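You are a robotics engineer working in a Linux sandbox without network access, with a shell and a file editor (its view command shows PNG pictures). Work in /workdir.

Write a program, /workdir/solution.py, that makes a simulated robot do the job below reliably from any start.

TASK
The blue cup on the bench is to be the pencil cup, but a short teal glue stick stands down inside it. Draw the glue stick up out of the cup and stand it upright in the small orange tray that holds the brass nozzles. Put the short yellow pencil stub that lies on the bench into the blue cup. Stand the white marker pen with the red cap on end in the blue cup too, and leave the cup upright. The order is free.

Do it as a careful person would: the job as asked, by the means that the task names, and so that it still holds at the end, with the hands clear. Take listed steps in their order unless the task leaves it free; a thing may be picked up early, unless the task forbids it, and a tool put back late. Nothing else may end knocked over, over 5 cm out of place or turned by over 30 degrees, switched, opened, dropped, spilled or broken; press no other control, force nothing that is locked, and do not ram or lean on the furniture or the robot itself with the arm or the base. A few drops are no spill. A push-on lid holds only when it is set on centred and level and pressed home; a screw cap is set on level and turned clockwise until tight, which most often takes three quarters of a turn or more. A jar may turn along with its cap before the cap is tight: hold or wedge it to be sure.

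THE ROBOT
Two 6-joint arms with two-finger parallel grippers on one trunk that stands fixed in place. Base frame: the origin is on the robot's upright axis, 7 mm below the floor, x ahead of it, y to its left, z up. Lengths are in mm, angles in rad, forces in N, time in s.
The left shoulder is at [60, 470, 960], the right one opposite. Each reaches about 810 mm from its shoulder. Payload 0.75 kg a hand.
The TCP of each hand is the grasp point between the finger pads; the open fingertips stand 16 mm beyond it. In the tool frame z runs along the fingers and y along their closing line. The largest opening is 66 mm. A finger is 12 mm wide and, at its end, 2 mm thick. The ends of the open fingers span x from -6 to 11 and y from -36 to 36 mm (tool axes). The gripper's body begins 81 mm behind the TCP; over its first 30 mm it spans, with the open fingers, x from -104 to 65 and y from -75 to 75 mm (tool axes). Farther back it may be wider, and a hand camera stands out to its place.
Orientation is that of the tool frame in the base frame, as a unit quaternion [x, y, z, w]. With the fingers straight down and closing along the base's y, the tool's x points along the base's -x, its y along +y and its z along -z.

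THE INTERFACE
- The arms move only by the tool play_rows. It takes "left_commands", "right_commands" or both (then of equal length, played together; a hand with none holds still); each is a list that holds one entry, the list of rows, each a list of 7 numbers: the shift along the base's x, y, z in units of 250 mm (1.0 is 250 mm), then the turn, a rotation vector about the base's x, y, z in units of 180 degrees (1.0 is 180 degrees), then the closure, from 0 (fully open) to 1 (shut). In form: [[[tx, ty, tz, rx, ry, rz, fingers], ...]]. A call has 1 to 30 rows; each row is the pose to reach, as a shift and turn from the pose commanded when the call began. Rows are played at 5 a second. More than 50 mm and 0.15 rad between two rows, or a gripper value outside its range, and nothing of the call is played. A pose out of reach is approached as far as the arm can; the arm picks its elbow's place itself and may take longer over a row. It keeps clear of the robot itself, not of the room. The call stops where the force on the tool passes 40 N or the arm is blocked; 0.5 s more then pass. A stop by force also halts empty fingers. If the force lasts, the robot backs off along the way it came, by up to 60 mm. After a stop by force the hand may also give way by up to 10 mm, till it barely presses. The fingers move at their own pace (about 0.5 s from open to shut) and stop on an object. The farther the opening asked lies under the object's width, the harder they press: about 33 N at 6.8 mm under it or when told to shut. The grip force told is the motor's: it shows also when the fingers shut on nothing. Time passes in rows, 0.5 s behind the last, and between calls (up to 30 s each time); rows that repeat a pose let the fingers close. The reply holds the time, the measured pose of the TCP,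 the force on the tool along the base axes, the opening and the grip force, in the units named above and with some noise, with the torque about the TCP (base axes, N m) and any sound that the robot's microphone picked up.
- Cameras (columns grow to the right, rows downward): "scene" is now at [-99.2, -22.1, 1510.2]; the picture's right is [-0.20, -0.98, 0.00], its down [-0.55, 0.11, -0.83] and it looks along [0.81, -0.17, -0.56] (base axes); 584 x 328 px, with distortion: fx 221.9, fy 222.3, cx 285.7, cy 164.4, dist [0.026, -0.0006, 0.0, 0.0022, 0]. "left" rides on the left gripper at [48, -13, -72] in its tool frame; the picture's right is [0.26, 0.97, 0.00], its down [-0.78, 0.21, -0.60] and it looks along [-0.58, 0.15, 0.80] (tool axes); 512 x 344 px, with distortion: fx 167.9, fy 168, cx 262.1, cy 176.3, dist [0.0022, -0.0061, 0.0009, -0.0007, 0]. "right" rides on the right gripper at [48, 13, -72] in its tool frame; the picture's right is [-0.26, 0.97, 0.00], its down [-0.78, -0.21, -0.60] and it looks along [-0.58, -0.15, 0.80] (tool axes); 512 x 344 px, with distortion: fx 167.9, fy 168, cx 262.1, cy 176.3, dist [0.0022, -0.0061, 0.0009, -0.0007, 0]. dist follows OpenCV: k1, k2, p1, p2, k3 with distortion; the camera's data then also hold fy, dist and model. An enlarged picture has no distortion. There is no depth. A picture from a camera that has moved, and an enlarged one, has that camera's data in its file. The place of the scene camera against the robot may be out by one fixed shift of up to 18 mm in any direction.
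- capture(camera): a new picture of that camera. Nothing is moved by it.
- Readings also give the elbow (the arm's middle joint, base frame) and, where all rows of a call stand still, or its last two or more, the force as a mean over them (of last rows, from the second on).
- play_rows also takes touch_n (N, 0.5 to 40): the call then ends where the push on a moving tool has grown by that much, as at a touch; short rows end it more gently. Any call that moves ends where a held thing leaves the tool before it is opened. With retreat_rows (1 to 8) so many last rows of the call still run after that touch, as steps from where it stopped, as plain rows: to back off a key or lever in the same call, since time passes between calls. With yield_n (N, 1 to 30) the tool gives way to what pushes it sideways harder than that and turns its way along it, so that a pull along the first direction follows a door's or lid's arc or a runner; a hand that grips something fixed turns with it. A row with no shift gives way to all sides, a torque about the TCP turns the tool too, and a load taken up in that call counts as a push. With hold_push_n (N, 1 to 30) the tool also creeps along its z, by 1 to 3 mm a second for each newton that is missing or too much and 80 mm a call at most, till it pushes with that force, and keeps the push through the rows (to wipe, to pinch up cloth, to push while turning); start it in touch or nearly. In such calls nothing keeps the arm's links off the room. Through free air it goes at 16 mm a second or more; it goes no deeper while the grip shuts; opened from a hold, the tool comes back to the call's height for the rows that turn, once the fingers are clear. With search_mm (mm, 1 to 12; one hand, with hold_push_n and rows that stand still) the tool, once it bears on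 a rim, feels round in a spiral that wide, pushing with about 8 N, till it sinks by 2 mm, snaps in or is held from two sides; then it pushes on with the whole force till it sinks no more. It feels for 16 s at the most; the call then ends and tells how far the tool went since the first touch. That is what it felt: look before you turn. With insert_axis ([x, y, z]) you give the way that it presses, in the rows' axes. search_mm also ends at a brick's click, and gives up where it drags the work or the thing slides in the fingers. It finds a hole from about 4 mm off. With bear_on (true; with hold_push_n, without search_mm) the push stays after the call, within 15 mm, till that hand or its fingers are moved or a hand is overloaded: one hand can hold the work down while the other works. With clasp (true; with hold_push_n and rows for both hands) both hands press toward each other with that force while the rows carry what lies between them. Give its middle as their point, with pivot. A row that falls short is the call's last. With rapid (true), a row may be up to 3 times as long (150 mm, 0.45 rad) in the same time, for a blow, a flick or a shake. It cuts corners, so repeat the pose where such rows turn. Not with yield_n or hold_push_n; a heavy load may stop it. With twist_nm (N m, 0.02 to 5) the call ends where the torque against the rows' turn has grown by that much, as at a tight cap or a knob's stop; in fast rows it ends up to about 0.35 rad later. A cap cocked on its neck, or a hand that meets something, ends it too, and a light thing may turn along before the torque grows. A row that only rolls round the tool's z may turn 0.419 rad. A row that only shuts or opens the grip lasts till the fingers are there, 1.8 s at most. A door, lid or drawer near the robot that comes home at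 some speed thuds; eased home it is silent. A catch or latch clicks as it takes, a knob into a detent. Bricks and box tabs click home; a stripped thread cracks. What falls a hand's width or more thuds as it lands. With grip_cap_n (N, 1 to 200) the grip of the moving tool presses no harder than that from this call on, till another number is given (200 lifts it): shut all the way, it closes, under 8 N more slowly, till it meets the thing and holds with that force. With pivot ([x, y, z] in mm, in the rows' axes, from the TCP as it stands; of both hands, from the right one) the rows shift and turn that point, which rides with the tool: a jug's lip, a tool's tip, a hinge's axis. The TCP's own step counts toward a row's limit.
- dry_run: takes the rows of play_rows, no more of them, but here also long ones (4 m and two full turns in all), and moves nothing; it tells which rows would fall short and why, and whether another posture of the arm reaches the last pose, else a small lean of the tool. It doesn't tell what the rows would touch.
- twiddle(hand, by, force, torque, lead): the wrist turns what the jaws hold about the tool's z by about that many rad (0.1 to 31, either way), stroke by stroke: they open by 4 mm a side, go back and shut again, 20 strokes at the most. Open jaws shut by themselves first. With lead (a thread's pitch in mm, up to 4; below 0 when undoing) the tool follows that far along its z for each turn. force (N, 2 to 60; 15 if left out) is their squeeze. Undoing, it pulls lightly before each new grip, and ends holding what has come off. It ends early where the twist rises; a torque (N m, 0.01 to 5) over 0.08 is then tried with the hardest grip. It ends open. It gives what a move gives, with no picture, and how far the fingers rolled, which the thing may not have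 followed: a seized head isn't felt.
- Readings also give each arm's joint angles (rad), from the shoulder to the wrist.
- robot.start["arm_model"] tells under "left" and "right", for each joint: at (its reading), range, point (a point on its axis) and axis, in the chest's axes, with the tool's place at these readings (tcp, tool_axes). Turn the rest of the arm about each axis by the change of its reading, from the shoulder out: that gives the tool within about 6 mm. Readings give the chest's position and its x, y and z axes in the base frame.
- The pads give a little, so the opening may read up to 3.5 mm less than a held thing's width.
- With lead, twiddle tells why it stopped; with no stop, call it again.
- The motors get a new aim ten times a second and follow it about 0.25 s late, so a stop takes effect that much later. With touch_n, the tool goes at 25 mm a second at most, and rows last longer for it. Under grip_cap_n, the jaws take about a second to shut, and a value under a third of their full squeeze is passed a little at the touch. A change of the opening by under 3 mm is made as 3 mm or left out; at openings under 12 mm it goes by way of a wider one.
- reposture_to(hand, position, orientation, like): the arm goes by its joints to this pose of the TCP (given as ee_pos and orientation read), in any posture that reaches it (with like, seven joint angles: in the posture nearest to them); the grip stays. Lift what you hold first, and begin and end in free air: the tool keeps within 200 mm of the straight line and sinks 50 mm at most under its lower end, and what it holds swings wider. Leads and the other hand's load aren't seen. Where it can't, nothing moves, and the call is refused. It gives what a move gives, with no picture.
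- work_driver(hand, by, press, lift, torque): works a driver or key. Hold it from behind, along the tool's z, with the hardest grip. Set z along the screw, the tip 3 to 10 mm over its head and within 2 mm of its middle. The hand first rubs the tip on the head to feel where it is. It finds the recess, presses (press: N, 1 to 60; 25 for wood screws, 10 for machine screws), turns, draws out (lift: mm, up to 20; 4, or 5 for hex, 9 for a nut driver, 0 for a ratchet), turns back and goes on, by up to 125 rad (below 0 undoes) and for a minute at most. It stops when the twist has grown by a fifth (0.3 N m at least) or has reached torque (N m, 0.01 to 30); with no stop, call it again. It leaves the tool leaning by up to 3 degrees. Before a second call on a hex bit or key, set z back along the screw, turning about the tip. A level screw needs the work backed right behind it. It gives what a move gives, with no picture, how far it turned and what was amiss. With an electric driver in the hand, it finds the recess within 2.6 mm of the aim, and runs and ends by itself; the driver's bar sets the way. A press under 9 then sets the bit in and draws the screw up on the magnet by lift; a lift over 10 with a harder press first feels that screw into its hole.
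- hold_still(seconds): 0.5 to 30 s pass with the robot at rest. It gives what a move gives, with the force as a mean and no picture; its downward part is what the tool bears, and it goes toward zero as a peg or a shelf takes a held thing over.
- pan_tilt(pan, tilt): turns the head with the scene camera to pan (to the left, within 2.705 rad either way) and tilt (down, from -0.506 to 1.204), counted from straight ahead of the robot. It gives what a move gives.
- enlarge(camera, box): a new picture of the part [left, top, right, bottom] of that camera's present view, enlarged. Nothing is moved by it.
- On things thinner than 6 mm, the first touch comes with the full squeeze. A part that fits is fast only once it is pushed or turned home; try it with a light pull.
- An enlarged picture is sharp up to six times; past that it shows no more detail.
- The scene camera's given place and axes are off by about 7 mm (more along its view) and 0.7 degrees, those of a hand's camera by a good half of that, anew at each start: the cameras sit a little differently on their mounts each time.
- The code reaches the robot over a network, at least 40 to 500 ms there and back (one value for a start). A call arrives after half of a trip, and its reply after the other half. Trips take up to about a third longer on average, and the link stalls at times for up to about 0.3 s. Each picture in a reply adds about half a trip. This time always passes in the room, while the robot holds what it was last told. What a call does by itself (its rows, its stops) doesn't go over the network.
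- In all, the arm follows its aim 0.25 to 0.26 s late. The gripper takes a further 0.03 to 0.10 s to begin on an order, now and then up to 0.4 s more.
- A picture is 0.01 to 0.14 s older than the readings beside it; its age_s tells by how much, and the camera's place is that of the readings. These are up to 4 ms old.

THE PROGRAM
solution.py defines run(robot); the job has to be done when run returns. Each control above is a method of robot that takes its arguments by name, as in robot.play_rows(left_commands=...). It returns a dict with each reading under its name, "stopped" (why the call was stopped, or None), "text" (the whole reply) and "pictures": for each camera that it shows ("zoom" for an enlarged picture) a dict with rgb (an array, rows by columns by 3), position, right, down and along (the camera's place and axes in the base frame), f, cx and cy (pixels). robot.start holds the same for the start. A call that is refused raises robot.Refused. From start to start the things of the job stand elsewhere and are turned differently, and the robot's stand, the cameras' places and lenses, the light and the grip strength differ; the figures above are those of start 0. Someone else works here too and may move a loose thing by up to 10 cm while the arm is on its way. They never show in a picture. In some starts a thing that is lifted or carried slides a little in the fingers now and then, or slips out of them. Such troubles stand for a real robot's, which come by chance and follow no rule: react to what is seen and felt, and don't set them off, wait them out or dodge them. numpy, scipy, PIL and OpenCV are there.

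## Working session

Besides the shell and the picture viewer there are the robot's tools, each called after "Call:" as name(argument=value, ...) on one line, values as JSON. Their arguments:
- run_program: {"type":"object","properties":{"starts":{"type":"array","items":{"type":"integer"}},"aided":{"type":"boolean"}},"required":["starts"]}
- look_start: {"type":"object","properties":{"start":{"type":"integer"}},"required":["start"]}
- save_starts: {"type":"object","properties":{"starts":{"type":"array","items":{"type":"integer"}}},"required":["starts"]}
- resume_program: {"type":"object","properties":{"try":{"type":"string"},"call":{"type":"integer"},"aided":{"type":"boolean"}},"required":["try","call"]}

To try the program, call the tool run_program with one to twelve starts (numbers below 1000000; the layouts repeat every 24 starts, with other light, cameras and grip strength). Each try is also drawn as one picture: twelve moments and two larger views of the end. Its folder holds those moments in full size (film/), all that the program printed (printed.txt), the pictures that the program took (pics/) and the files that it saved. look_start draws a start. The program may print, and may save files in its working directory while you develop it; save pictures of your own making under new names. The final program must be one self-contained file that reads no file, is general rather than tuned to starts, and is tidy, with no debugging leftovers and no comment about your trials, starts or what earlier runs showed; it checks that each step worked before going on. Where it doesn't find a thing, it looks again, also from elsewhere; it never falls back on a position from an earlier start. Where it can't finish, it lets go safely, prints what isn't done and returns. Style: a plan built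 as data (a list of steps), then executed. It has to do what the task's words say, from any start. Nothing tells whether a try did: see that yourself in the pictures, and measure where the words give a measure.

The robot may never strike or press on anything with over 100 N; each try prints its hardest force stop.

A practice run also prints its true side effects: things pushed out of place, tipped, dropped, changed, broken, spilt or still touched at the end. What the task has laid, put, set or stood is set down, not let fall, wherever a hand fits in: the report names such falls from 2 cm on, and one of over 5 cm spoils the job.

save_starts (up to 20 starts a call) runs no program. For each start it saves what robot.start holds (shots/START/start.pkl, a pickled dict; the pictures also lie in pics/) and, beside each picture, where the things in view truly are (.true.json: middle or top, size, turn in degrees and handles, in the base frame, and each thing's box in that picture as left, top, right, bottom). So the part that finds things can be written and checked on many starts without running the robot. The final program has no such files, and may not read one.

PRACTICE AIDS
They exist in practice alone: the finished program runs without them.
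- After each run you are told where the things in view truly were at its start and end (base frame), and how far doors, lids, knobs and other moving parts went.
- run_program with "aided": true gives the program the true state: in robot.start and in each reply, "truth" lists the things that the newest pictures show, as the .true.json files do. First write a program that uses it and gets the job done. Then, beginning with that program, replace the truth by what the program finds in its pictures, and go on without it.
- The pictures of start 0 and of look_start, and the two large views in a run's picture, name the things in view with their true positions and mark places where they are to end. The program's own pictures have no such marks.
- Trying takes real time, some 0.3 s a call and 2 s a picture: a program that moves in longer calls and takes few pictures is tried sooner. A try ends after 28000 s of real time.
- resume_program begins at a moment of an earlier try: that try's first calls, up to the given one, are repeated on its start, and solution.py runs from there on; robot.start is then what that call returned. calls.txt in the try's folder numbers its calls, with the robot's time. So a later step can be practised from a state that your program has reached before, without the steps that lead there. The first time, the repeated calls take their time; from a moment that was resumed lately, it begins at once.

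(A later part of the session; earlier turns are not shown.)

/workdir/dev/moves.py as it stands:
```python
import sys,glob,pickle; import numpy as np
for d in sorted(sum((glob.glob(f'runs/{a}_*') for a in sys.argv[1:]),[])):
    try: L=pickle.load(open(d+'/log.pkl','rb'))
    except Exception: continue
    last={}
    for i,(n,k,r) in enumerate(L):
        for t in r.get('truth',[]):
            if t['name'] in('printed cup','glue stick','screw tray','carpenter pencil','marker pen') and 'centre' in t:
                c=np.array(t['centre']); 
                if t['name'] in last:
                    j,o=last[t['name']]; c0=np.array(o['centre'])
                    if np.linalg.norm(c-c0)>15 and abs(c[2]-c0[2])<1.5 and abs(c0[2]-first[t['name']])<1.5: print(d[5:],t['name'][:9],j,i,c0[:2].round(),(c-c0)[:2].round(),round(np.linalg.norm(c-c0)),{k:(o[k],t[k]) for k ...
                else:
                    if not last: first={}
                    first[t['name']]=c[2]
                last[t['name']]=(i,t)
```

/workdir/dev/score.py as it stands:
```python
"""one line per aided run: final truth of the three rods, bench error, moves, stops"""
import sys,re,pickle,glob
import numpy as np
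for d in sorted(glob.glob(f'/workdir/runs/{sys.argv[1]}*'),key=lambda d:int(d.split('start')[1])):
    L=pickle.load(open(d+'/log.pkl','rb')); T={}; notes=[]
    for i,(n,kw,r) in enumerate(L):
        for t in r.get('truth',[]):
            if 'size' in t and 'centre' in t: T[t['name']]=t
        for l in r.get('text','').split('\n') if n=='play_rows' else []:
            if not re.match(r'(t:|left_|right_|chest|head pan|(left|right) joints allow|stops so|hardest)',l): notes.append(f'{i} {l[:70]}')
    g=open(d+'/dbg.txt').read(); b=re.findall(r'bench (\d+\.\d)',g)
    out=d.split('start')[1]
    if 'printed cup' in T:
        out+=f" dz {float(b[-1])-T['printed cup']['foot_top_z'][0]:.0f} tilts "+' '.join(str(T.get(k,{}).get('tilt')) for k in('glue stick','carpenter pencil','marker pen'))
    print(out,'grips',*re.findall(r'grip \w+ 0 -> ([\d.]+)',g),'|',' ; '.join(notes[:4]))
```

Call:
run_program(starts=[19,20,21,22,23,48,49,50,51,52,53,54], aided=true)

```text
start 19: the program crashed; ended at 20 s after 17 calls; force stops 0; side effects: none; picture: runs/015_start19/film.png
truly, at the start (base frame, mm): glue stick middle [526.0, -22.0, 916.0], turned -139.0 degrees; screw tray top [558.0, 219.0, 862.0], turned 63.0 degrees; carpenter pencil middle [433.0, 130.0, 862.0], turned 127.0 degrees; printed cup middle [526.0, -22.0, 896.0], turned -139.0 degrees; marker pen middle [536.0, -159.0, 868.0], turned 38.0 degrees; screw tray middle [558.0, 219.0, 871.0], turned 63.0 degrees
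truly, at the end (base frame, mm): glue stick middle [526.0, -22.0, 916.0], turned -139.0 degrees; screw tray top [558.0, 219.0, 862.0], turned 63.0 degrees; carpenter pencil middle [433.0, 130.0, 862.0], turned 127.0 degrees; printed cup middle [526.0, -22.0, 896.0], turned -139.0 degrees; marker pen middle [536.0, -159.0, 868.0], turned 38.0 degrees; screw tray middle [558.0, 219.0, 871.0], turned 63.0 degrees
Traceback (most recent call last):
  File "solution.py", line 1665, in run
    _run(w)
    ~~~~^^^
  File "solution.py", line 1582, in run
    Job(robot).execute(PLAN)
    ~~~~~~~~~~~~~~~~~~^^^^^^
  File "solution.py", line 1570, in execute
    self.survey([step.rod for step in plan])
    ~~~~~~~~~~~^^^^^^^^^^^^^^^^^^^^^^^^^^^^^
  File "solution.py", line 1411, in survey
    self.find(CUP)
    ~~~~~~~~~^^^^^
  File "solution.py", line 1398, in find
    if not any(self.eyes.seek(camera, thing) for camera in self.vantages()):
           ~~~^^^^^^^^^^^^^^^^^^^^^^^^^^^^^^^^^^^^^^^^^^^^^^^^^^^^^^^^^^^^^
  File "solution.py", line 1398, in <genexpr>
    if not any(self.eyes.seek(camera, thing) for camera in self.vantages()):
               ~~~~~~~~~~~~~~^^^^^^^^^^^^^^^
  File "solution.py", line 1127, in seek
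    return self.gauge_bench() and self.seek(camera, thing)
           ~~~~~~~~~~~~~~~~^^
  File "solution.py", line 1092, in gauge_bench
    if score > 0.35 and self.adopt([view], CUP, pose):
                        ~~~~~~~~~~^^^^^^^^^^^^^^^^^^^
  File "solution.py", line 1617, in f
    r = old(self, *a, **k); after(self, r, *a, **k); return r
                            ~~~~~^^^^^^^^^^^^^^^^^^
  File "solution.py", line 1630, in _adopt
    _say('adopt', t.name, ok, _ft(e.world._last), (e.world.pose(t) if ok else pose)[:3, 3], f'tilt {np.degrees(tilt_of(e.world.pose(t) if ok else pose)):.0f}'); _save(e.world, v[0], f'adopt {t.name} {ok}')
                                                                                                                                                                 ~~~~~^^^^^^^^^^^^^^^^^^^^^^^^^^^^^^^^^^^^^^^
  File "solution.py", line 1613, in _save
    cv2.imwrite(f'ov/{_n():03d}_{v.camera}.jpg', overlay(w, v, 2, f'{_n()} ' + text)[..., ::-1], [cv2.IMWRITE_JPEG_QUALITY, 85])
                                                 ~~~~~~~^^^^^^^^^^^^^^^^^^^^^^^^^^^^
  File "solution.py", line 1592, in overlay
    hits, found = v.edges(line, 1 + 2.2 * np.median(noise)); found &= v.open_at(hits)
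                  ~~~~~~~^^^^^^^^^^^^^^^^^^^^^^^^^^^^^^^^^^
TypeError: View.edges() missing 1 required positional argument: 'leniency'

start 20: the program crashed; ended at 20 s after 16 calls; force stops 0; side effects: none; picture: runs/015_start20/film.png
truly, at the start (base frame, mm): glue stick middle [374.0, -382.0, 923.0], turned 178.0 degrees; screw tray top [475.0, -262.0, 869.0], turned 164.0 degrees; carpenter pencil middle [321.0, -207.0, 869.0], turned 21.0 degrees; printed cup middle [374.0, -382.0, 903.0], turned 178.0 degrees; marker pen middle [310.0, -494.0, 875.0], turned 144.0 degrees; hex driver middle [498.0, -536.0, 872.0], turned 178.0 degrees; ball bearing middle [503.0, -436.0, 869.0], turned 178.0 degrees; ball bearing middle [504.0, -396.0, 869.0], turned 178.0 degrees; printed wheel middle [573.0, -408.0, 872.0], turned 178.0 degrees; screw tray middle [475.0, -262.0, 878.0], turned 164.0 degrees; brass nozzle middle [465.0, -252.0, 874.0], turned 154.0 degrees; brass nozzle middle [489.0, -259.0, 874.0], turned 154.0 degrees; test cube middle [497.0, -786.0, 881.0], turned -162.0 degrees; sanding block middle [655.0, -361.0, 881.0], turned 178.0 degrees; parts tray middle [635.0, -670.0, 878.0], turned -92.0 degrees
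truly, at the end (base frame, mm): glue stick middle [374.0, -382.0, 923.0], turned 178.0 degrees; screw tray top [475.0, -262.0, 869.0], turned 164.0 degrees; carpenter pencil middle [321.0, -207.0, 869.0], turned 21.0 degrees; printed cup middle [374.0, -382.0, 903.0], turned 178.0 degrees; marker pen middle [310.0, -494.0, 875.0], turned 144.0 degrees; ball bearing middle [503.0, -436.0, 869.0], turned 178.0 degrees; ball bearing middle [504.0, -396.0, 869.0], turned 178.0 degrees; hex driver middle [498.0, -536.0, 872.0], turned 178.0 degrees; screw tray middle [475.0, -262.0, 878.0], turned 164.0 degrees; brass nozzle middle [465.0, -252.0, 874.0], turned 154.0 degrees; brass nozzle middle [489.0, -259.0, 874.0], turned 154.0 degrees; printed wheel middle [573.0, -408.0, 872.0], turned 178.0 degrees
Traceback (most recent call last):
  File "solution.py", line 1665, in run
    _run(w)
    ~~~~^^^
  File "solution.py", line 1582, in run
    Job(robot).execute(PLAN)
    ~~~~~~~~~~~~~~~~~~^^^^^^
  File "solution.py", line 1570, in execute
    self.survey([step.rod for step in plan])
    ~~~~~~~~~~~^^^^^^^^^^^^^^^^^^^^^^^^^^^^^
  File "solution.py", line 1411, in survey
    self.find(CUP)
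    ~~~~~~~~~^^^^^
  File "solution.py", line 1398, in find
    if not any(self.eyes.seek(camera, thing) for camera in self.vantages()):
           ~~~^^^^^^^^^^^^^^^^^^^^^^^^^^^^^^^^^^^^^^^^^^^^^^^^^^^^^^^^^^^^^
  File "solution.py", line 1398, in <genexpr>
    if not any(self.eyes.seek(camera, thing) for camera in self.vantages()):
               ~~~~~~~~~~~~~~^^^^^^^^^^^^^^^
  File "solution.py", line 1127, in seek
    return self.gauge_bench() and self.seek(camera, thing)
           ~~~~~~~~~~~~~~~~^^
  File "solution.py", line 1092, in gauge_bench
    if score > 0.35 and self.adopt([view], CUP, pose):
                        ~~~~~~~~~~^^^^^^^^^^^^^^^^^^^
  File "solution.py", line 1617, in f
    r = old(self, *a, **k); after(self, r, *a, **k); return r
                            ~~~~~^^^^^^^^^^^^^^^^^^
  File "solution.py", line 1630, in _adopt
    _say('adopt', t.name, ok, _ft(e.world._last), (e.world.pose(t) if ok else pose)[:3, 3], f'tilt {np.degrees(tilt_of(e.world.pose(t) if ok else pose)):.0f}'); _save(e.world, v[0], f'adopt {t.name} {ok}')
                                                                                                                                                                 ~~~~~^^^^^^^^^^^^^^^^^^^^^^^^^^^^^^^^^^^^^^^
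  File "solution.py", line 1613, in _save
    cv2.imwrite(f'ov/{_n():03d}_{v.camera}.jpg', overlay(w, v, 2, f'{_n()} ' + text)[..., ::-1], [cv2.IMWRITE_JPEG_QUALITY, 85])
                                                 ~~~~~~~^^^^^^^^^^^^^^^^^^^^^^^^^^^^
  File "solution.py", line 1592, in overlay
    hits, found = v.edges(line, 1 + 2.2 * np.median(noise)); found &= v.open_at(hits)
                  ~~~~~~~^^^^^^^^^^^^^^^^^^^^^^^^^^^^^^^^^^
TypeError: View.edges() missing 1 required positional argument: 'leniency'

start 21: the program crashed; ended at 21 s after 17 calls; force stops 0; side effects: none; picture: runs/015_start21/film.png
truly, at the start (base frame, mm): glue stick middle [506.0, -25.0, 918.0], turned -132.0 degrees; screw tray top [540.0, 243.0, 864.0], turned -160.0 degrees; carpenter pencil middle [443.0, 26.0, 864.0], turned -60.0 degrees; printed cup middle [506.0, -25.0, 898.0], turned -132.0 degrees; marker pen middle [617.0, -131.0, 870.0], turned 36.0 degrees; screw tray middle [540.0, 243.0, 873.0], turned -160.0 degrees; ball bearing middle [601.0, 64.0, 864.0], turned -132.0 degrees; press ram middle [686.0, 351.0, 1023.0], slid to -0.0 (shut 0.0, open 62.0); ball bearing middle [630.0, 37.0, 864.0], turned -132.0 degrees; printed wheel middle [655.0, 109.0, 867.0], turned -132.0 degrees; sanding block middle [672.0, 202.0, 876.0], turned -132.0 degrees
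truly, at the end (base frame, mm): glue stick middle [506.0, -25.0, 918.0], turned -132.0 degrees; screw tray top [540.0, 243.0, 864.0], turned -160.0 degrees; carpenter pencil middle [443.0, 26.0, 864.0], turned -60.0 degrees; printed cup middle [506.0, -25.0, 898.0], turned -132.0 degrees; marker pen middle [617.0, -131.0, 870.0], turned 36.0 degrees; screw tray middle [540.0, 243.0, 873.0], turned -160.0 degrees; press ram middle [686.0, 351.0, 1023.0], slid to -0.0 (shut 0.0, open 62.0)
truly, parts that move: press ram slides from 0 (shut) to 62 (open) mm: -0 at the start, -0 to -0 on the way, -0 at the end
Traceback (most recent call last):
  File "solution.py", line 1665, in run
    _run(w)
    ~~~~^^^
  File "solution.py", line 1582, in run
    Job(robot).execute(PLAN)
    ~~~~~~~~~~~~~~~~~~^^^^^^
  File "solution.py", line 1570, in execute
    self.survey([step.rod for step in plan])
    ~~~~~~~~~~~^^^^^^^^^^^^^^^^^^^^^^^^^^^^^
  File "solution.py", line 1411, in survey
    self.find(CUP)
    ~~~~~~~~~^^^^^
  File "solution.py", line 1398, in find
    if not any(self.eyes.seek(camera, thing) for camera in self.vantages()):
           ~~~^^^^^^^^^^^^^^^^^^^^^^^^^^^^^^^^^^^^^^^^^^^^^^^^^^^^^^^^^^^^^
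  File "solution.py", line 1398, in <genexpr>
    if not any(self.eyes.seek(camera, thing) for camera in self.vantages()):
               ~~~~~~~~~~~~~~^^^^^^^^^^^^^^^
  File "solution.py", line 1127, in seek
    return self.gauge_bench() and self.seek(camera, thing)
           ~~~~~~~~~~~~~~~~^^
  File "solution.py", line 1092, in gauge_bench
    if score > 0.35 and self.adopt([view], CUP, pose):
                        ~~~~~~~~~~^^^^^^^^^^^^^^^^^^^
  File "solution.py", line 1617, in f
    r = old(self, *a, **k); after(self, r, *a, **k); return r
                            ~~~~~^^^^^^^^^^^^^^^^^^
  File "solution.py", line 1630, in _adopt
    _say('adopt', t.name, ok, _ft(e.world._last), (e.world.pose(t) if ok else pose)[:3, 3], f'tilt {np.degrees(tilt_of(e.world.pose(t) if ok else pose)):.0f}'); _save(e.world, v[0], f'adopt {t.name} {ok}')
                                                                                                                                                                 ~~~~~^^^^^^^^^^^^^^^^^^^^^^^^^^^^^^^^^^^^^^^
  File "solution.py", line 1613, in _save
    cv2.imwrite(f'ov/{_n():03d}_{v.camera}.jpg', overlay(w, v, 2, f'{_n()} ' + text)[..., ::-1], [cv2.IMWRITE_JPEG_QUALITY, 85])
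                                                 ~~~~~~~^^^^^^^^^^^^^^^^^^^^^^^^^^^^
  File "solution.py", line 1592, in overlay
    hits, found = v.edges(line, 1 + 2.2 * np.median(noise)); found &= v.open_at(hits)
                  ~~~~~~~^^^^^^^^^^^^^^^^^^^^^^^^^^^^^^^^^^
TypeError: View.edges() missing 1 required positional argument: 'leniency'

start 22: the program crashed; ended at 18 s after 16 calls; force stops 0; side effects: none; picture: runs/015_start22/film.png
truly, at the start (base frame, mm): glue stick middle [533.0, -13.0, 911.0], turned -136.0 degrees; screw tray top [570.0, 253.0, 857.0], turned -61.0 degrees; carpenter pencil middle [439.0, 42.0, 857.0], turned -1.0 degrees; printed cup middle [533.0, -13.0, 891.0], turned -136.0 degrees; marker pen middle [527.0, -161.0, 863.0], turned -48.0 degrees; screw tray middle [570.0, 253.0, 866.0], turned -61.0 degrees; ball bearing middle [633.0, 70.0, 857.0], turned -136.0 degrees
truly, at the end (base frame, mm): glue stick middle [533.0, -13.0, 911.0], turned -136.0 degrees; screw tray top [570.0, 253.0, 857.0], turned -61.0 degrees; carpenter pencil middle [439.0, 42.0, 857.0], turned -1.0 degrees; printed cup middle [533.0, -13.0, 891.0], turned -136.0 degrees; marker pen middle [527.0, -161.0, 863.0], turned -48.0 degrees; screw tray middle [570.0, 253.0, 866.0], turned -61.0 degrees
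Traceback (most recent call last):
  File "solution.py", line 1665, in run
    _run(w)
    ~~~~^^^
  File "solution.py", line 1582, in run
    Job(robot).execute(PLAN)
    ~~~~~~~~~~~~~~~~~~^^^^^^
  File "solution.py", line 1570, in execute
    self.survey([step.rod for step in plan])
    ~~~~~~~~~~~^^^^^^^^^^^^^^^^^^^^^^^^^^^^^
  File "solution.py", line 1411, in survey
    self.find(CUP)
    ~~~~~~~~~^^^^^
  File "solution.py", line 1398, in find
    if not any(self.eyes.seek(camera, thing) for camera in self.vantages()):
           ~~~^^^^^^^^^^^^^^^^^^^^^^^^^^^^^^^^^^^^^^^^^^^^^^^^^^^^^^^^^^^^^
  File "solution.py", line 1398, in <genexpr>
    if not any(self.eyes.seek(camera, thing) for camera in self.vantages()):
               ~~~~~~~~~~~~~~^^^^^^^^^^^^^^^
  File "solution.py", line 1127, in seek
    return self.gauge_bench() and self.seek(camera, thing)
           ~~~~~~~~~~~~~~~~^^
  File "solution.py", line 1092, in gauge_bench
    if score > 0.35 and self.adopt([view], CUP, pose):
                        ~~~~~~~~~~^^^^^^^^^^^^^^^^^^^
  File "solution.py", line 1617, in f
    r = old(self, *a, **k); after(self, r, *a, **k); return r
                            ~~~~~^^^^^^^^^^^^^^^^^^
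  File "solution.py", line 1630, in _adopt
    _say('adopt', t.name, ok, _ft(e.world._last), (e.world.pose(t) if ok else pose)[:3, 3], f'tilt {np.degrees(tilt_of(e.world.pose(t) if ok else pose)):.0f}'); _save(e.world, v[0], f'adopt {t.name} {ok}')
                                                                                                                                                                 ~~~~~^^^^^^^^^^^^^^^^^^^^^^^^^^^^^^^^^^^^^^^
  File "solution.py", line 1613, in _save
    cv2.imwrite(f'ov/{_n():03d}_{v.camera}.jpg', overlay(w, v, 2, f'{_n()} ' + text)[..., ::-1], [cv2.IMWRITE_JPEG_QUALITY, 85])
                                                 ~~~~~~~^^^^^^^^^^^^^^^^^^^^^^^^^^^^
  File "solution.py", line 1592, in overlay
    hits, found = v.edges(line, 1 + 2.2 * np.median(noise)); found &= v.open_at(hits)
                  ~~~~~~~^^^^^^^^^^^^^^^^^^^^^^^^^^^^^^^^^^
TypeError: View.edges() missing 1 required positional argument: 'leniency'

start 23: the program crashed; ended at 21 s after 18 calls; force stops 0; side effects: none; picture: runs/015_start23/film.png
truly, at the start (base frame, mm): glue stick middle [518.0, 40.0, 917.0], turned -129.0 degrees; screw tray top [494.0, 220.0, 862.0], turned -151.0 degrees; carpenter pencil middle [434.0, -11.0, 862.0], turned -37.0 degrees; printed cup middle [518.0, 40.0, 897.0], turned -129.0 degrees; marker pen middle [496.0, -96.0, 868.0], turned 169.0 degrees; screw tray middle [494.0, 220.0, 872.0], turned -151.0 degrees; ball bearing middle [607.0, 136.0, 863.0], turned -129.0 degrees
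truly, at the end (base frame, mm): glue stick middle [518.0, 40.0, 917.0], turned -129.0 degrees; screw tray top [494.0, 220.0, 862.0], turned -151.0 degrees; carpenter pencil middle [434.0, -11.0, 862.0], turned -37.0 degrees; printed cup middle [518.0, 40.0, 897.0], turned -129.0 degrees; marker pen middle [496.0, -96.0, 868.0], turned 169.0 degrees; brass nozzle middle [480.0, 221.0, 867.0], turned -161.0 degrees; brass nozzle middle [502.0, 232.0, 867.0], turned -161.0 degrees; screw tray middle [494.0, 220.0, 872.0], turned -151.0 degrees; press ram middle [675.0, 428.0, 1022.0], slid to -0.0 (shut 0.0, open 62.0)
truly, parts that move: press ram slides from 0 (shut) to 62 (open) mm: -0 at the start, -0 to -0 on the way, -0 at the end
Traceback (most recent call last):
  File "solution.py", line 1665, in run
    _run(w)
    ~~~~^^^
  File "solution.py", line 1582, in run
    Job(robot).execute(PLAN)
    ~~~~~~~~~~~~~~~~~~^^^^^^
  File "solution.py", line 1570, in execute
    self.survey([step.rod for step in plan])
    ~~~~~~~~~~~^^^^^^^^^^^^^^^^^^^^^^^^^^^^^
  File "solution.py", line 1411, in survey
    self.find(CUP)
    ~~~~~~~~~^^^^^
  File "solution.py", line 1398, in find
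    if not any(self.eyes.seek(camera, thing) for camera in self.vantages()):
           ~~~^^^^^^^^^^^^^^^^^^^^^^^^^^^^^^^^^^^^^^^^^^^^^^^^^^^^^^^^^^^^^
  File "solution.py", line 1398, in <genexpr>
    if not any(self.eyes.seek(camera, thing) for camera in self.vantages()):
               ~~~~~~~~~~~~~~^^^^^^^^^^^^^^^
  File "solution.py", line 1127, in seek
    return self.gauge_bench() and self.seek(camera, thing)
           ~~~~~~~~~~~~~~~~^^
  File "solution.py", line 1092, in gauge_bench
    if score > 0.35 and self.adopt([view], CUP, pose):
                        ~~~~~~~~~~^^^^^^^^^^^^^^^^^^^
  File "solution.py", line 1617, in f
    r = old(self, *a, **k); after(self, r, *a, **k); return r
                            ~~~~~^^^^^^^^^^^^^^^^^^
  File "solution.py", line 1630, in _adopt
    _say('adopt', t.name, ok, _ft(e.world._last), (e.world.pose(t) if ok else pose)[:3, 3], f'tilt {np.degrees(tilt_of(e.world.pose(t) if ok else pose)):.0f}'); _save(e.world, v[0], f'adopt {t.name} {ok}')
                                                                                                                                                                 ~~~~~^^^^^^^^^^^^^^^^^^^^^^^^^^^^^^^^^^^^^^^
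  File "solution.py", line 1613, in _save
    cv2.imwrite(f'ov/{_n():03d}_{v.camera}.jpg', overlay(w, v, 2, f'{_n()} ' + text)[..., ::-1], [cv2.IMWRITE_JPEG_QUALITY, 85])
                                                 ~~~~~~~^^^^^^^^^^^^^^^^^^^^^^^^^^^^
  File "solution.py", line 1592, in overlay
    hits, found = v.edges(line, 1 + 2.2 * np.median(noise)); found &= v.open_at(hits)
                  ~~~~~~~^^^^^^^^^^^^^^^^^^^^^^^^^^^^^^^^^^
TypeError: View.edges() missing 1 required positional argument: 'leniency'

start 48: the program crashed; ended at 20 s after 17 calls; force stops 0; side effects: none; picture: runs/015_start48/film.png
truly, at the start (base frame, mm): glue stick middle [531.0, 18.0, 925.0], turned -133.0 degrees; screw tray top [539.0, 292.0, 870.0], turned 125.0 degrees; carpenter pencil middle [502.0, 121.0, 871.0], turned -121.0 degrees; printed cup middle [531.0, 18.0, 905.0], turned -133.0 degrees; marker pen middle [629.0, -151.0, 876.0], turned 36.0 degrees; screw tray middle [539.0, 292.0, 880.0], turned 125.0 degrees; ball bearing middle [627.0, 107.0, 871.0], turned -133.0 degrees; ball bearing middle [656.0, 80.0, 871.0], turned -133.0 degrees
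truly, at the end (base frame, mm): glue stick middle [531.0, 18.0, 925.0], turned -133.0 degrees; screw tray top [539.0, 292.0, 870.0], turned 125.0 degrees; carpenter pencil middle [502.0, 121.0, 871.0], turned -121.0 degrees; printed cup middle [531.0, 18.0, 905.0], turned -133.0 degrees; marker pen middle [629.0, -151.0, 876.0], turned 36.0 degrees; screw tray middle [539.0, 292.0, 880.0], turned 125.0 degrees
Traceback (most recent call last):
  File "solution.py", line 1665, in run
    _run(w)
    ~~~~^^^
  File "solution.py", line 1582, in run
    Job(robot).execute(PLAN)
    ~~~~~~~~~~~~~~~~~~^^^^^^
  File "solution.py", line 1570, in execute
    self.survey([step.rod for step in plan])
    ~~~~~~~~~~~^^^^^^^^^^^^^^^^^^^^^^^^^^^^^
  File "solution.py", line 1411, in survey
    self.find(CUP)
    ~~~~~~~~~^^^^^
  File "solution.py", line 1398, in find
    if not any(self.eyes.seek(camera, thing) for camera in self.vantages()):
           ~~~^^^^^^^^^^^^^^^^^^^^^^^^^^^^^^^^^^^^^^^^^^^^^^^^^^^^^^^^^^^^^
  File "solution.py", line 1398, in <genexpr>
    if not any(self.eyes.seek(camera, thing) for camera in self.vantages()):
               ~~~~~~~~~~~~~~^^^^^^^^^^^^^^^
  File "solution.py", line 1127, in seek
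    return self.gauge_bench() and self.seek(camera, thing)
           ~~~~~~~~~~~~~~~~^^
  File "solution.py", line 1092, in gauge_bench
    if score > 0.35 and self.adopt([view], CUP, pose):
                        ~~~~~~~~~~^^^^^^^^^^^^^^^^^^^
  File "solution.py", line 1617, in f
    r = old(self, *a, **k); after(self, r, *a, **k); return r
                            ~~~~~^^^^^^^^^^^^^^^^^^
  File "solution.py", line 1630, in _adopt
    _say('adopt', t.name, ok, _ft(e.world._last), (e.world.pose(t) if ok else pose)[:3, 3], f'tilt {np.degrees(tilt_of(e.world.pose(t) if ok else pose)):.0f}'); _save(e.world, v[0], f'adopt {t.name} {ok}')
                                                                                                                                                                 ~~~~~^^^^^^^^^^^^^^^^^^^^^^^^^^^^^^^^^^^^^^^
  File "solution.py", line 1613, in _save
    cv2.imwrite(f'ov/{_n():03d}_{v.camera}.jpg', overlay(w, v, 2, f'{_n()} ' + text)[..., ::-1], [cv2.IMWRITE_JPEG_QUALITY, 85])
                                                 ~~~~~~~^^^^^^^^^^^^^^^^^^^^^^^^^^^^
  File "solution.py", line 1592, in overlay
    hits, found = v.edges(line, 1 + 2.2 * np.median(noise)); found &= v.open_at(hits)
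                  ~~~~~~~^^^^^^^^^^^^^^^^^^^^^^^^^^^^^^^^^^
TypeError: View.edges() missing 1 required positional argument: 'leniency'

start 49: the program crashed; ended at 23 s after 18 calls; force stops 0; side effects: none; picture: runs/015_start49/film.png
truly, at the start (base frame, mm): glue stick middle [525.0, -45.0, 915.0], turned -131.0 degrees; screw tray top [496.0, 184.0, 861.0], turned -123.0 degrees; carpenter pencil middle [398.0, 53.0, 861.0], turned -53.0 degrees; printed cup middle [525.0, -45.0, 896.0], turned -131.0 degrees; marker pen middle [646.0, -197.0, 867.0], turned 117.0 degrees; screw tray middle [496.0, 184.0, 870.0], turned -123.0 degrees; ball bearing middle [618.0, 47.0, 861.0], turned -131.0 degrees
truly, at the end (base frame, mm): glue stick middle [525.0, -45.0, 915.0], turned -131.0 degrees; screw tray top [496.0, 184.0, 861.0], turned -123.0 degrees; carpenter pencil middle [398.0, 53.0, 861.0], turned -53.0 degrees; printed cup middle [525.0, -45.0, 896.0], turned -131.0 degrees; marker pen middle [646.0, -197.0, 867.0], turned 117.0 degrees; brass nozzle middle [496.0, 199.0, 866.0], turned -133.0 degrees; brass nozzle middle [483.0, 178.0, 866.0], turned -133.0 degrees; screw tray middle [496.0, 184.0, 870.0], turned -123.0 degrees; press ram middle [694.0, 337.0, 1021.0], slid to -0.0 (shut 0.0, open 62.0)
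truly, parts that move: press ram slides from 0 (shut) to 62 (open) mm: -0 at the start, -0 to -0 on the way, -0 at the end
Traceback (most recent call last):
  File "solution.py", line 1665, in run
    _run(w)
    ~~~~^^^
  File "solution.py", line 1582, in run
    Job(robot).execute(PLAN)
    ~~~~~~~~~~~~~~~~~~^^^^^^
  File "solution.py", line 1570, in execute
    self.survey([step.rod for step in plan])
    ~~~~~~~~~~~^^^^^^^^^^^^^^^^^^^^^^^^^^^^^
  File "solution.py", line 1411, in survey
    self.find(CUP)
    ~~~~~~~~~^^^^^
  File "solution.py", line 1398, in find
    if not any(self.eyes.seek(camera, thing) for camera in self.vantages()):
           ~~~^^^^^^^^^^^^^^^^^^^^^^^^^^^^^^^^^^^^^^^^^^^^^^^^^^^^^^^^^^^^^
  File "solution.py", line 1398, in <genexpr>
    if not any(self.eyes.seek(camera, thing) for camera in self.vantages()):
               ~~~~~~~~~~~~~~^^^^^^^^^^^^^^^
  File "solution.py", line 1127, in seek
    return self.gauge_bench() and self.seek(camera, thing)
           ~~~~~~~~~~~~~~~~^^
  File "solution.py", line 1092, in gauge_bench
    if score > 0.35 and self.adopt([view], CUP, pose):
                        ~~~~~~~~~~^^^^^^^^^^^^^^^^^^^
  File "solution.py", line 1617, in f
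    r = old(self, *a, **k); after(self, r, *a, **k); return r
                            ~~~~~^^^^^^^^^^^^^^^^^^
  File "solution.py", line 1630, in _adopt
    _say('adopt', t.name, ok, _ft(e.world._last), (e.world.pose(t) if ok else pose)[:3, 3], f'tilt {np.degrees(tilt_of(e.world.pose(t) if ok else pose)):.0f}'); _save(e.world, v[0], f'adopt {t.name} {ok}')
                                                                                                                                                                 ~~~~~^^^^^^^^^^^^^^^^^^^^^^^^^^^^^^^^^^^^^^^
  File "solution.py", line 1613, in _save
    cv2.imwrite(f'ov/{_n():03d}_{v.camera}.jpg', overlay(w, v, 2, f'{_n()} ' + text)[..., ::-1], [cv2.IMWRITE_JPEG_QUALITY, 85])
                                                 ~~~~~~~^^^^^^^^^^^^^^^^^^^^^^^^^^^^
  File "solution.py", line 1592, in overlay
    hits, found = v.edges(line, 1 + 2.2 * np.median(noise)); found &= v.open_at(hits)
                  ~~~~~~~^^^^^^^^^^^^^^^^^^^^^^^^^^^^^^^^^^
TypeError: View.edges() missing 1 required positional argument: 'leniency'

start 50: the program crashed; ended at 20 s after 17 calls; force stops 0; side effects: none; picture: runs/015_start50/film.png
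truly, at the start (base frame, mm): glue stick middle [536.0, 27.0, 909.0], turned -132.0 degrees; screw tray top [479.0, 129.0, 855.0], turned -22.0 degrees; carpenter pencil middle [409.0, 172.0, 855.0], turned 140.0 degrees; printed cup middle [536.0, 27.0, 889.0], turned -132.0 degrees; marker pen middle [542.0, -167.0, 861.0], turned 175.0 degrees; brass nozzle middle [465.0, 127.0, 860.0], turned -32.0 degrees; screw tray middle [479.0, 129.0, 864.0], turned -22.0 degrees; ball bearing middle [631.0, 116.0, 855.0], turned -132.0 degrees; ball bearing middle [661.0, 90.0, 855.0], turned -132.0 degrees
truly, at the end (base frame, mm): glue stick middle [536.0, 27.0, 909.0], turned -132.0 degrees; screw tray top [479.0, 129.0, 855.0], turned -22.0 degrees; carpenter pencil middle [409.0, 172.0, 855.0], turned 140.0 degrees; printed cup middle [536.0, 27.0, 889.0], turned -132.0 degrees; marker pen middle [542.0, -167.0, 861.0], turned 175.0 degrees
Traceback (most recent call last):
  File "solution.py", line 1665, in run
    _run(w)
    ~~~~^^^
  File "solution.py", line 1582, in run
    Job(robot).execute(PLAN)
    ~~~~~~~~~~~~~~~~~~^^^^^^
  File "solution.py", line 1570, in execute
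    self.survey([step.rod for step in plan])
    ~~~~~~~~~~~^^^^^^^^^^^^^^^^^^^^^^^^^^^^^
  File "solution.py", line 1411, in survey
    self.find(CUP)
    ~~~~~~~~~^^^^^
  File "solution.py", line 1398, in find
    if not any(self.eyes.seek(camera, thing) for camera in self.vantages()):
           ~~~^^^^^^^^^^^^^^^^^^^^^^^^^^^^^^^^^^^^^^^^^^^^^^^^^^^^^^^^^^^^^
  File "solution.py", line 1398, in <genexpr>
    if not any(self.eyes.seek(camera, thing) for camera in self.vantages()):
               ~~~~~~~~~~~~~~^^^^^^^^^^^^^^^
  File "solution.py", line 1127, in seek
    return self.gauge_bench() and self.seek(camera, thing)
           ~~~~~~~~~~~~~~~~^^
  File "solution.py", line 1092, in gauge_bench
    if score > 0.35 and self.adopt([view], CUP, pose):
                        ~~~~~~~~~~^^^^^^^^^^^^^^^^^^^
  File "solution.py", line 1617, in f
    r = old(self, *a, **k); after(self, r, *a, **k); return r
                            ~~~~~^^^^^^^^^^^^^^^^^^
  File "solution.py", line 1630, in _adopt
    _say('adopt', t.name, ok, _ft(e.world._last), (e.world.pose(t) if ok else pose)[:3, 3], f'tilt {np.degrees(tilt_of(e.world.pose(t) if ok else pose)):.0f}'); _save(e.world, v[0], f'adopt {t.name} {ok}')
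                                                                                                                                                                 ~~~~~^^^^^^^^^^^^^^^^^^^^^^^^^^^^^^^^^^^^^^^
  File "solution.py", line 1613, in _save
    cv2.imwrite(f'ov/{_n():03d}_{v.camera}.jpg', overlay(w, v, 2, f'{_n()} ' + text)[..., ::-1], [cv2.IMWRITE_JPEG_QUALITY, 85])
                                                 ~~~~~~~^^^^^^^^^^^^^^^^^^^^^^^^^^^^
  File "solution.py", line 1592, in overlay
    hits, found = v.edges(line, 1 + 2.2 * np.median(noise)); found &= v.open_at(hits)
                  ~~~~~~~^^^^^^^^^^^^^^^^^^^^^^^^^^^^^^^^^^
TypeError: View.edges() missing 1 required positional argument: 'leniency'

start 51: the program crashed; ended at 20 s after 16 calls; force stops 0; side effects: none; picture: runs/015_start51/film.png
truly, at the start (base frame, mm): glue stick middle [505.0, -32.0, 913.0], turned -137.0 degrees; screw tray top [480.0, 138.0, 858.0], turned 98.0 degrees; carpenter pencil middle [321.0, 11.0, 859.0], turned 19.0 degrees; printed cup middle [505.0, -32.0, 893.0], turned -137.0 degrees; marker pen middle [612.0, -243.0, 864.0], turned -166.0 degrees; screw tray middle [480.0, 138.0, 868.0], turned 98.0 degrees; ball bearing middle [606.0, 50.0, 859.0], turned -137.0 degrees
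truly, at the end (base frame, mm): glue stick middle [505.0, -32.0, 913.0], turned -137.0 degrees; screw tray top [480.0, 138.0, 858.0], turned 98.0 degrees; carpenter pencil middle [321.0, 11.0, 859.0], turned 19.0 degrees; printed cup middle [505.0, -32.0, 893.0], turned -137.0 degrees; marker pen middle [612.0, -243.0, 864.0], turned -166.0 degrees
Traceback (most recent call last):
  File "solution.py", line 1665, in run
    _run(w)
    ~~~~^^^
  File "solution.py", line 1582, in run
    Job(robot).execute(PLAN)
    ~~~~~~~~~~~~~~~~~~^^^^^^
  File "solution.py", line 1570, in execute
    self.survey([step.rod for step in plan])
    ~~~~~~~~~~~^^^^^^^^^^^^^^^^^^^^^^^^^^^^^
  File "solution.py", line 1411, in survey
    self.find(CUP)
    ~~~~~~~~~^^^^^
  File "solution.py", line 1398, in find
    if not any(self.eyes.seek(camera, thing) for camera in self.vantages()):
           ~~~^^^^^^^^^^^^^^^^^^^^^^^^^^^^^^^^^^^^^^^^^^^^^^^^^^^^^^^^^^^^^
  File "solution.py", line 1398, in <genexpr>
    if not any(self.eyes.seek(camera, thing) for camera in self.vantages()):
               ~~~~~~~~~~~~~~^^^^^^^^^^^^^^^
  File "solution.py", line 1127, in seek
    return self.gauge_bench() and self.seek(camera, thing)
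           ~~~~~~~~~~~~~~~~^^
  File "solution.py", line 1092, in gauge_bench
    if score > 0.35 and self.adopt([view], CUP, pose):
                        ~~~~~~~~~~^^^^^^^^^^^^^^^^^^^
  File "solution.py", line 1617, in f
    r = old(self, *a, **k); after(self, r, *a, **k); return r
                            ~~~~~^^^^^^^^^^^^^^^^^^
  File "solution.py", line 1630, in _adopt
    _say('adopt', t.name, ok, _ft(e.world._last), (e.world.pose(t) if ok else pose)[:3, 3], f'tilt {np.degrees(tilt_of(e.world.pose(t) if ok else pose)):.0f}'); _save(e.world, v[0], f'adopt {t.name} {ok}')
                                                                                                                                                                 ~~~~~^^^^^^^^^^^^^^^^^^^^^^^^^^^^^^^^^^^^^^^
  File "solution.py", line 1613, in _save
    cv2.imwrite(f'ov/{_n():03d}_{v.camera}.jpg', overlay(w, v, 2, f'{_n()} ' + text)[..., ::-1], [cv2.IMWRITE_JPEG_QUALITY, 85])
                                                 ~~~~~~~^^^^^^^^^^^^^^^^^^^^^^^^^^^^
  File "solution.py", line 1592, in overlay
    hits, found = v.edges(line, 1 + 2.2 * np.median(noise)); found &= v.open_at(hits)
                  ~~~~~~~^^^^^^^^^^^^^^^^^^^^^^^^^^^^^^^^^^
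TypeError: View.edges() missing 1 required positional argument: 'leniency'

start 52: the program crashed; ended at 21 s after 17 calls; force stops 0; side effects: none; picture: runs/015_start52/film.png
truly, at the start (base frame, mm): glue stick middle [522.0, 30.0, 910.0], turned -134.0 degrees; screw tray top [522.0, 253.0, 856.0], turned -62.0 degrees; carpenter pencil middle [420.0, 27.0, 856.0], turned -56.0 degrees; printed cup middle [522.0, 30.0, 890.0], turned -134.0 degrees; marker pen middle [624.0, -216.0, 862.0], turned 166.0 degrees; screw tray middle [522.0, 253.0, 865.0], turned -62.0 degrees; ball bearing middle [620.0, 116.0, 856.0], turned -134.0 degrees; ball bearing middle [649.0, 88.0, 856.0], turned -134.0 degrees; printed wheel middle [677.0, 159.0, 859.0], turned -134.0 degrees
truly, at the end (base frame, mm): glue stick middle [522.0, 30.0, 910.0], turned -134.0 degrees; screw tray top [522.0, 253.0, 856.0], turned -62.0 degrees; carpenter pencil middle [420.0, 27.0, 856.0], turned -56.0 degrees; printed cup middle [522.0, 30.0, 890.0], turned -134.0 degrees; marker pen middle [624.0, -216.0, 862.0], turned 166.0 degrees; screw tray middle [522.0, 253.0, 865.0], turned -62.0 degrees; brass nozzle middle [521.0, 239.0, 861.0], turned -72.0 degrees
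Traceback (most recent call last):
  File "solution.py", line 1665, in run
    _run(w)
    ~~~~^^^
  File "solution.py", line 1582, in run
    Job(robot).execute(PLAN)
    ~~~~~~~~~~~~~~~~~~^^^^^^
  File "solution.py", line 1570, in execute
    self.survey([step.rod for step in plan])
    ~~~~~~~~~~~^^^^^^^^^^^^^^^^^^^^^^^^^^^^^
  File "solution.py", line 1411, in survey
    self.find(CUP)
    ~~~~~~~~~^^^^^
  File "solution.py", line 1398, in find
    if not any(self.eyes.seek(camera, thing) for camera in self.vantages()):
           ~~~^^^^^^^^^^^^^^^^^^^^^^^^^^^^^^^^^^^^^^^^^^^^^^^^^^^^^^^^^^^^^
  File "solution.py", line 1398, in <genexpr>
    if not any(self.eyes.seek(camera, thing) for camera in self.vantages()):
               ~~~~~~~~~~~~~~^^^^^^^^^^^^^^^
  File "solution.py", line 1127, in seek
    return self.gauge_bench() and self.seek(camera, thing)
           ~~~~~~~~~~~~~~~~^^
  File "solution.py", line 1092, in gauge_bench
    if score > 0.35 and self.adopt([view], CUP, pose):
                        ~~~~~~~~~~^^^^^^^^^^^^^^^^^^^
  File "solution.py", line 1617, in f
    r = old(self, *a, **k); after(self, r, *a, **k); return r
                            ~~~~~^^^^^^^^^^^^^^^^^^
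  File "solution.py", line 1630, in _adopt
    _say('adopt', t.name, ok, _ft(e.world._last), (e.world.pose(t) if ok else pose)[:3, 3], f'tilt {np.degrees(tilt_of(e.world.pose(t) if ok else pose)):.0f}'); _save(e.world, v[0], f'adopt {t.name} {ok}')
                                                                                                                                                                 ~~~~~^^^^^^^^^^^^^^^^^^^^^^^^^^^^^^^^^^^^^^^
  File "solution.py", line 1613, in _save
    cv2.imwrite(f'ov/{_n():03d}_{v.camera}.jpg', overlay(w, v, 2, f'{_n()} ' + text)[..., ::-1], [cv2.IMWRITE_JPEG_QUALITY, 85])
                                                 ~~~~~~~^^^^^^^^^^^^^^^^^^^^^^^^^^^^
  File "solution.py", line 1592, in overlay
    hits, found = v.edges(line, 1 + 2.2 * np.median(noise)); found &= v.open_at(hits)
                  ~~~~~~~^^^^^^^^^^^^^^^^^^^^^^^^^^^^^^^^^^
TypeError: View.edges() missing 1 required positional argument: 'leniency'

start 53: the program crashed; ended at 17 s after 16 calls; force stops 0; side effects: none; picture: runs/015_start53/film.png
truly, at the start (base frame, mm): glue stick middle [551.0, 20.0, 919.0], turned -95.0 degrees; screw tray top [407.0, 248.0, 864.0], turned -78.0 degrees; carpenter pencil middle [385.0, 143.0, 865.0], turned -10.0 degrees; printed cup middle [551.0, 20.0, 899.0], turned -95.0 degrees; marker pen middle [638.0, -82.0, 870.0], turned -33.0 degrees; brass nozzle middle [403.0, 234.0, 869.0], turned -88.0 degrees; brass nozzle middle [398.0, 259.0, 869.0], turned -88.0 degrees; screw tray middle [407.0, 248.0, 874.0], turned -78.0 degrees; press ram middle [468.0, 429.0, 1024.0], slid to -0.0 (shut 0.0, open 62.0); press lever middle [509.0, 468.0, 1121.0], turned to -0.0 degrees (shut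 0.0, open 110.0); sanding block middle [547.0, 302.0, 876.0], turned -95.0 degrees; ball bearing middle [573.0, 149.0, 865.0], turned -95.0 degrees; printed wheel middle [589.0, 217.0, 867.0], turned -95.0 degrees; ball bearing middle [613.0, 145.0, 865.0], turned -95.0 degrees; cleaning cloth middle [295.0, 295.0, 727.0], its own corners [[300.0, 408.0, 648.0], [281.0, 181.0, 656.0], [294.0, 188.0, 656.0], [306.0, 415.0, 663.0]], 9% lying open
truly, at the end (base frame, mm): glue stick middle [551.0, 20.0, 919.0], turned -95.0 degrees; screw tray top [407.0, 248.0, 864.0], turned -78.0 degrees; carpenter pencil middle [385.0, 143.0, 865.0], turned -10.0 degrees; printed cup middle [551.0, 20.0, 899.0], turned -95.0 degrees; marker pen middle [638.0, -82.0, 870.0], turned -33.0 degrees; press ram middle [468.0, 429.0, 1024.0], slid to -0.0 (shut 0.0, open 62.0); press lever middle [509.0, 468.0, 1121.0], turned to -0.0 degrees (shut 0.0, open 110.0); brass nozzle middle [398.0, 259.0, 869.0], turned -88.0 degrees; screw tray middle [407.0, 248.0, 874.0], turned -78.0 degrees; brass nozzle middle [403.0, 234.0, 869.0], turned -88.0 degrees; sanding block middle [547.0, 302.0, 876.0], turned -95.0 degrees; cleaning cloth middle [295.0, 295.0, 727.0], its own corners [[300.0, 408.0, 648.0], [281.0, 181.0, 656.0], [294.0, 188.0, 656.0], [306.0, 415.0, 663.0]], 9% lying open; steel cup middle [637.0, 414.0, 891.0], turned -95.0 degrees
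truly, parts that move: press ram slides from 0 (shut) to 62 (open) mm: -0 at the start, -0 to -0 on the way, -0 at the end; press lever turns from 0 (shut) to 110 (open) degrees: -0 at the start, -0 to -0 on the way, -0 at the end
Traceback (most recent call last):
  File "solution.py", line 1665, in run
    _run(w)
    ~~~~^^^
  File "solution.py", line 1582, in run
    Job(robot).execute(PLAN)
    ~~~~~~~~~~~~~~~~~~^^^^^^
  File "solution.py", line 1570, in execute
    self.survey([step.rod for step in plan])
    ~~~~~~~~~~~^^^^^^^^^^^^^^^^^^^^^^^^^^^^^
  File "solution.py", line 1411, in survey
    self.find(CUP)
    ~~~~~~~~~^^^^^
  File "solution.py", line 1398, in find
    if not any(self.eyes.seek(camera, thing) for camera in self.vantages()):
           ~~~^^^^^^^^^^^^^^^^^^^^^^^^^^^^^^^^^^^^^^^^^^^^^^^^^^^^^^^^^^^^^
  File "solution.py", line 1398, in <genexpr>
    if not any(self.eyes.seek(camera, thing) for camera in self.vantages()):
               ~~~~~~~~~~~~~~^^^^^^^^^^^^^^^
  File "solution.py", line 1127, in seek
    return self.gauge_bench() and self.seek(camera, thing)
           ~~~~~~~~~~~~~~~~^^
  File "solution.py", line 1092, in gauge_bench
    if score > 0.35 and self.adopt([view], CUP, pose):
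                        ~~~~~~~~~~^^^^^^^^^^^^^^^^^^^
  File "solution.py", line 1617, in f
    r = old(self, *a, **k); after(self, r, *a, **k); return r
                            ~~~~~^^^^^^^^^^^^^^^^^^
  File "solution.py", line 1630, in _adopt
    _say('adopt', t.name, ok, _ft(e.world._last), (e.world.pose(t) if ok else pose)[:3, 3], f'tilt {np.degrees(tilt_of(e.world.pose(t) if ok else pose)):.0f}'); _save(e.world, v[0], f'adopt {t.name} {ok}')
                                                                                                                                                                 ~~~~~^^^^^^^^^^^^^^^^^^^^^^^^^^^^^^^^^^^^^^^
  File "solution.py", line 1613, in _save
    cv2.imwrite(f'ov/{_n():03d}_{v.camera}.jpg', overlay(w, v, 2, f'{_n()} ' + text)[..., ::-1], [cv2.IMWRITE_JPEG_QUALITY, 85])
                                                 ~~~~~~~^^^^^^^^^^^^^^^^^^^^^^^^^^^^
  File "solution.py", line 1592, in overlay
    hits, found = v.edges(line, 1 + 2.2 * np.median(noise)); found &= v.open_at(hits)
                  ~~~~~~~^^^^^^^^^^^^^^^^^^^^^^^^^^^^^^^^^^
TypeError: View.edges() missing 1 required positional argument: 'leniency'

start 54: the program crashed; ended at 20 s after 17 calls; force stops 0; side effects: none; picture: runs/015_start54/film.png
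truly, at the start (base frame, mm): glue stick middle [547.0, 23.0, 927.0], turned -129.0 degrees; screw tray top [538.0, 267.0, 872.0], turned 63.0 degrees; carpenter pencil middle [433.0, 115.0, 873.0], turned -136.0 degrees; printed cup middle [547.0, 23.0, 907.0], turned -129.0 degrees; marker pen middle [567.0, -138.0, 878.0], turned 117.0 degrees; screw tray middle [538.0, 267.0, 882.0], turned 63.0 degrees; ball bearing middle [638.0, 117.0, 873.0], turned -129.0 degrees
truly, at the end (base frame, mm): glue stick middle [547.0, 23.0, 927.0], turned -129.0 degrees; screw tray top [538.0, 267.0, 872.0], turned 63.0 degrees; carpenter pencil middle [433.0, 115.0, 873.0], turned -136.0 degrees; printed cup middle [547.0, 23.0, 907.0], turned -129.0 degrees; marker pen middle [567.0, -138.0, 878.0], turned 117.0 degrees; screw tray middle [538.0, 267.0, 882.0], turned 63.0 degrees; press ram middle [709.0, 408.0, 1032.0], slid to -0.0 (shut 0.0, open 62.0)
truly, parts that move: press ram slides from 0 (shut) to 62 (open) mm: -0 at the start, -0 to -0 on the way, -0 at the end
Traceback (most recent call last):
  File "solution.py", line 1665, in run
    _run(w)
    ~~~~^^^
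  File "solution.py", line 1582, in run
    Job(robot).execute(PLAN)
    ~~~~~~~~~~~~~~~~~~^^^^^^
  File "solution.py", line 1570, in execute
    self.survey([step.rod for step in plan])
    ~~~~~~~~~~~^^^^^^^^^^^^^^^^^^^^^^^^^^^^^
  File "solution.py", line 1411, in survey
    self.find(CUP)
    ~~~~~~~~~^^^^^
  File "solution.py", line 1398, in find
    if not any(self.eyes.seek(camera, thing) for camera in self.vantages()):
           ~~~^^^^^^^^^^^^^^^^^^^^^^^^^^^^^^^^^^^^^^^^^^^^^^^^^^^^^^^^^^^^^
  File "solution.py", line 1398, in <genexpr>
    if not any(self.eyes.seek(camera, thing) for camera in self.vantages()):
               ~~~~~~~~~~~~~~^^^^^^^^^^^^^^^
  File "solution.py", line 1127, in seek
    return self.gauge_bench() and self.seek(camera, thing)
           ~~~~~~~~~~~~~~~~^^
  File "solution.py", line 1092, in gauge_bench
    if score > 0.35 and self.adopt([view], CUP, pose):
                        ~~~~~~~~~~^^^^^^^^^^^^^^^^^^^
  File "solution.py", line 1617, in f
    r = old(self, *a, **k); after(self, r, *a, **k); return r
                            ~~~~~^^^^^^^^^^^^^^^^^^
  File "solution.py", line 1630, in _adopt
    _say('adopt', t.name, ok, _ft(e.world._last), (e.world.pose(t) if ok else pose)[:3, 3], f'tilt {np.degrees(tilt_of(e.world.pose(t) if ok else pose)):.0f}'); _save(e.world, v[0], f'adopt {t.name} {ok}')
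                                                                                                                                                                 ~~~~~^^^^^^^^^^^^^^^^^^^^^^^^^^^^^^^^^^^^^^^
  File "solution.py", line 1613, in _save
    cv2.imwrite(f'ov/{_n():03d}_{v.camera}.jpg', overlay(w, v, 2, f'{_n()} ' + text)[..., ::-1], [cv2.IMWRITE_JPEG_QUALITY, 85])
                                                 ~~~~~~~^^^^^^^^^^^^^^^^^^^^^^^^^^^^
  File "solution.py", line 1592, in overlay
    hits, found = v.edges(line, 1 + 2.2 * np.median(noise)); found &= v.open_at(hits)
                  ~~~~~~~^^^^^^^^^^^^^^^^^^^^^^^^^^^^^^^^^^
TypeError: View.edges() missing 1 required positional argument: 'leniency'
```

```bash
cd /workdir && python3 dev/score.py 015; python3 dev/moves.py 015
```

```text
Traceback (most recent call last):
  File "/workdir/dev/score.py", line 14, in <module>
    out+=f" dz {float(b[-1])-T['printed cup']['foot_top_z'][0]:.0f} tilts "+' '.join(str(T.get(k,{}).get('tilt')) for k in('glue stick','carpenter pencil','marker pen'))
                      ~^^^^
IndexError: list index out of range
```

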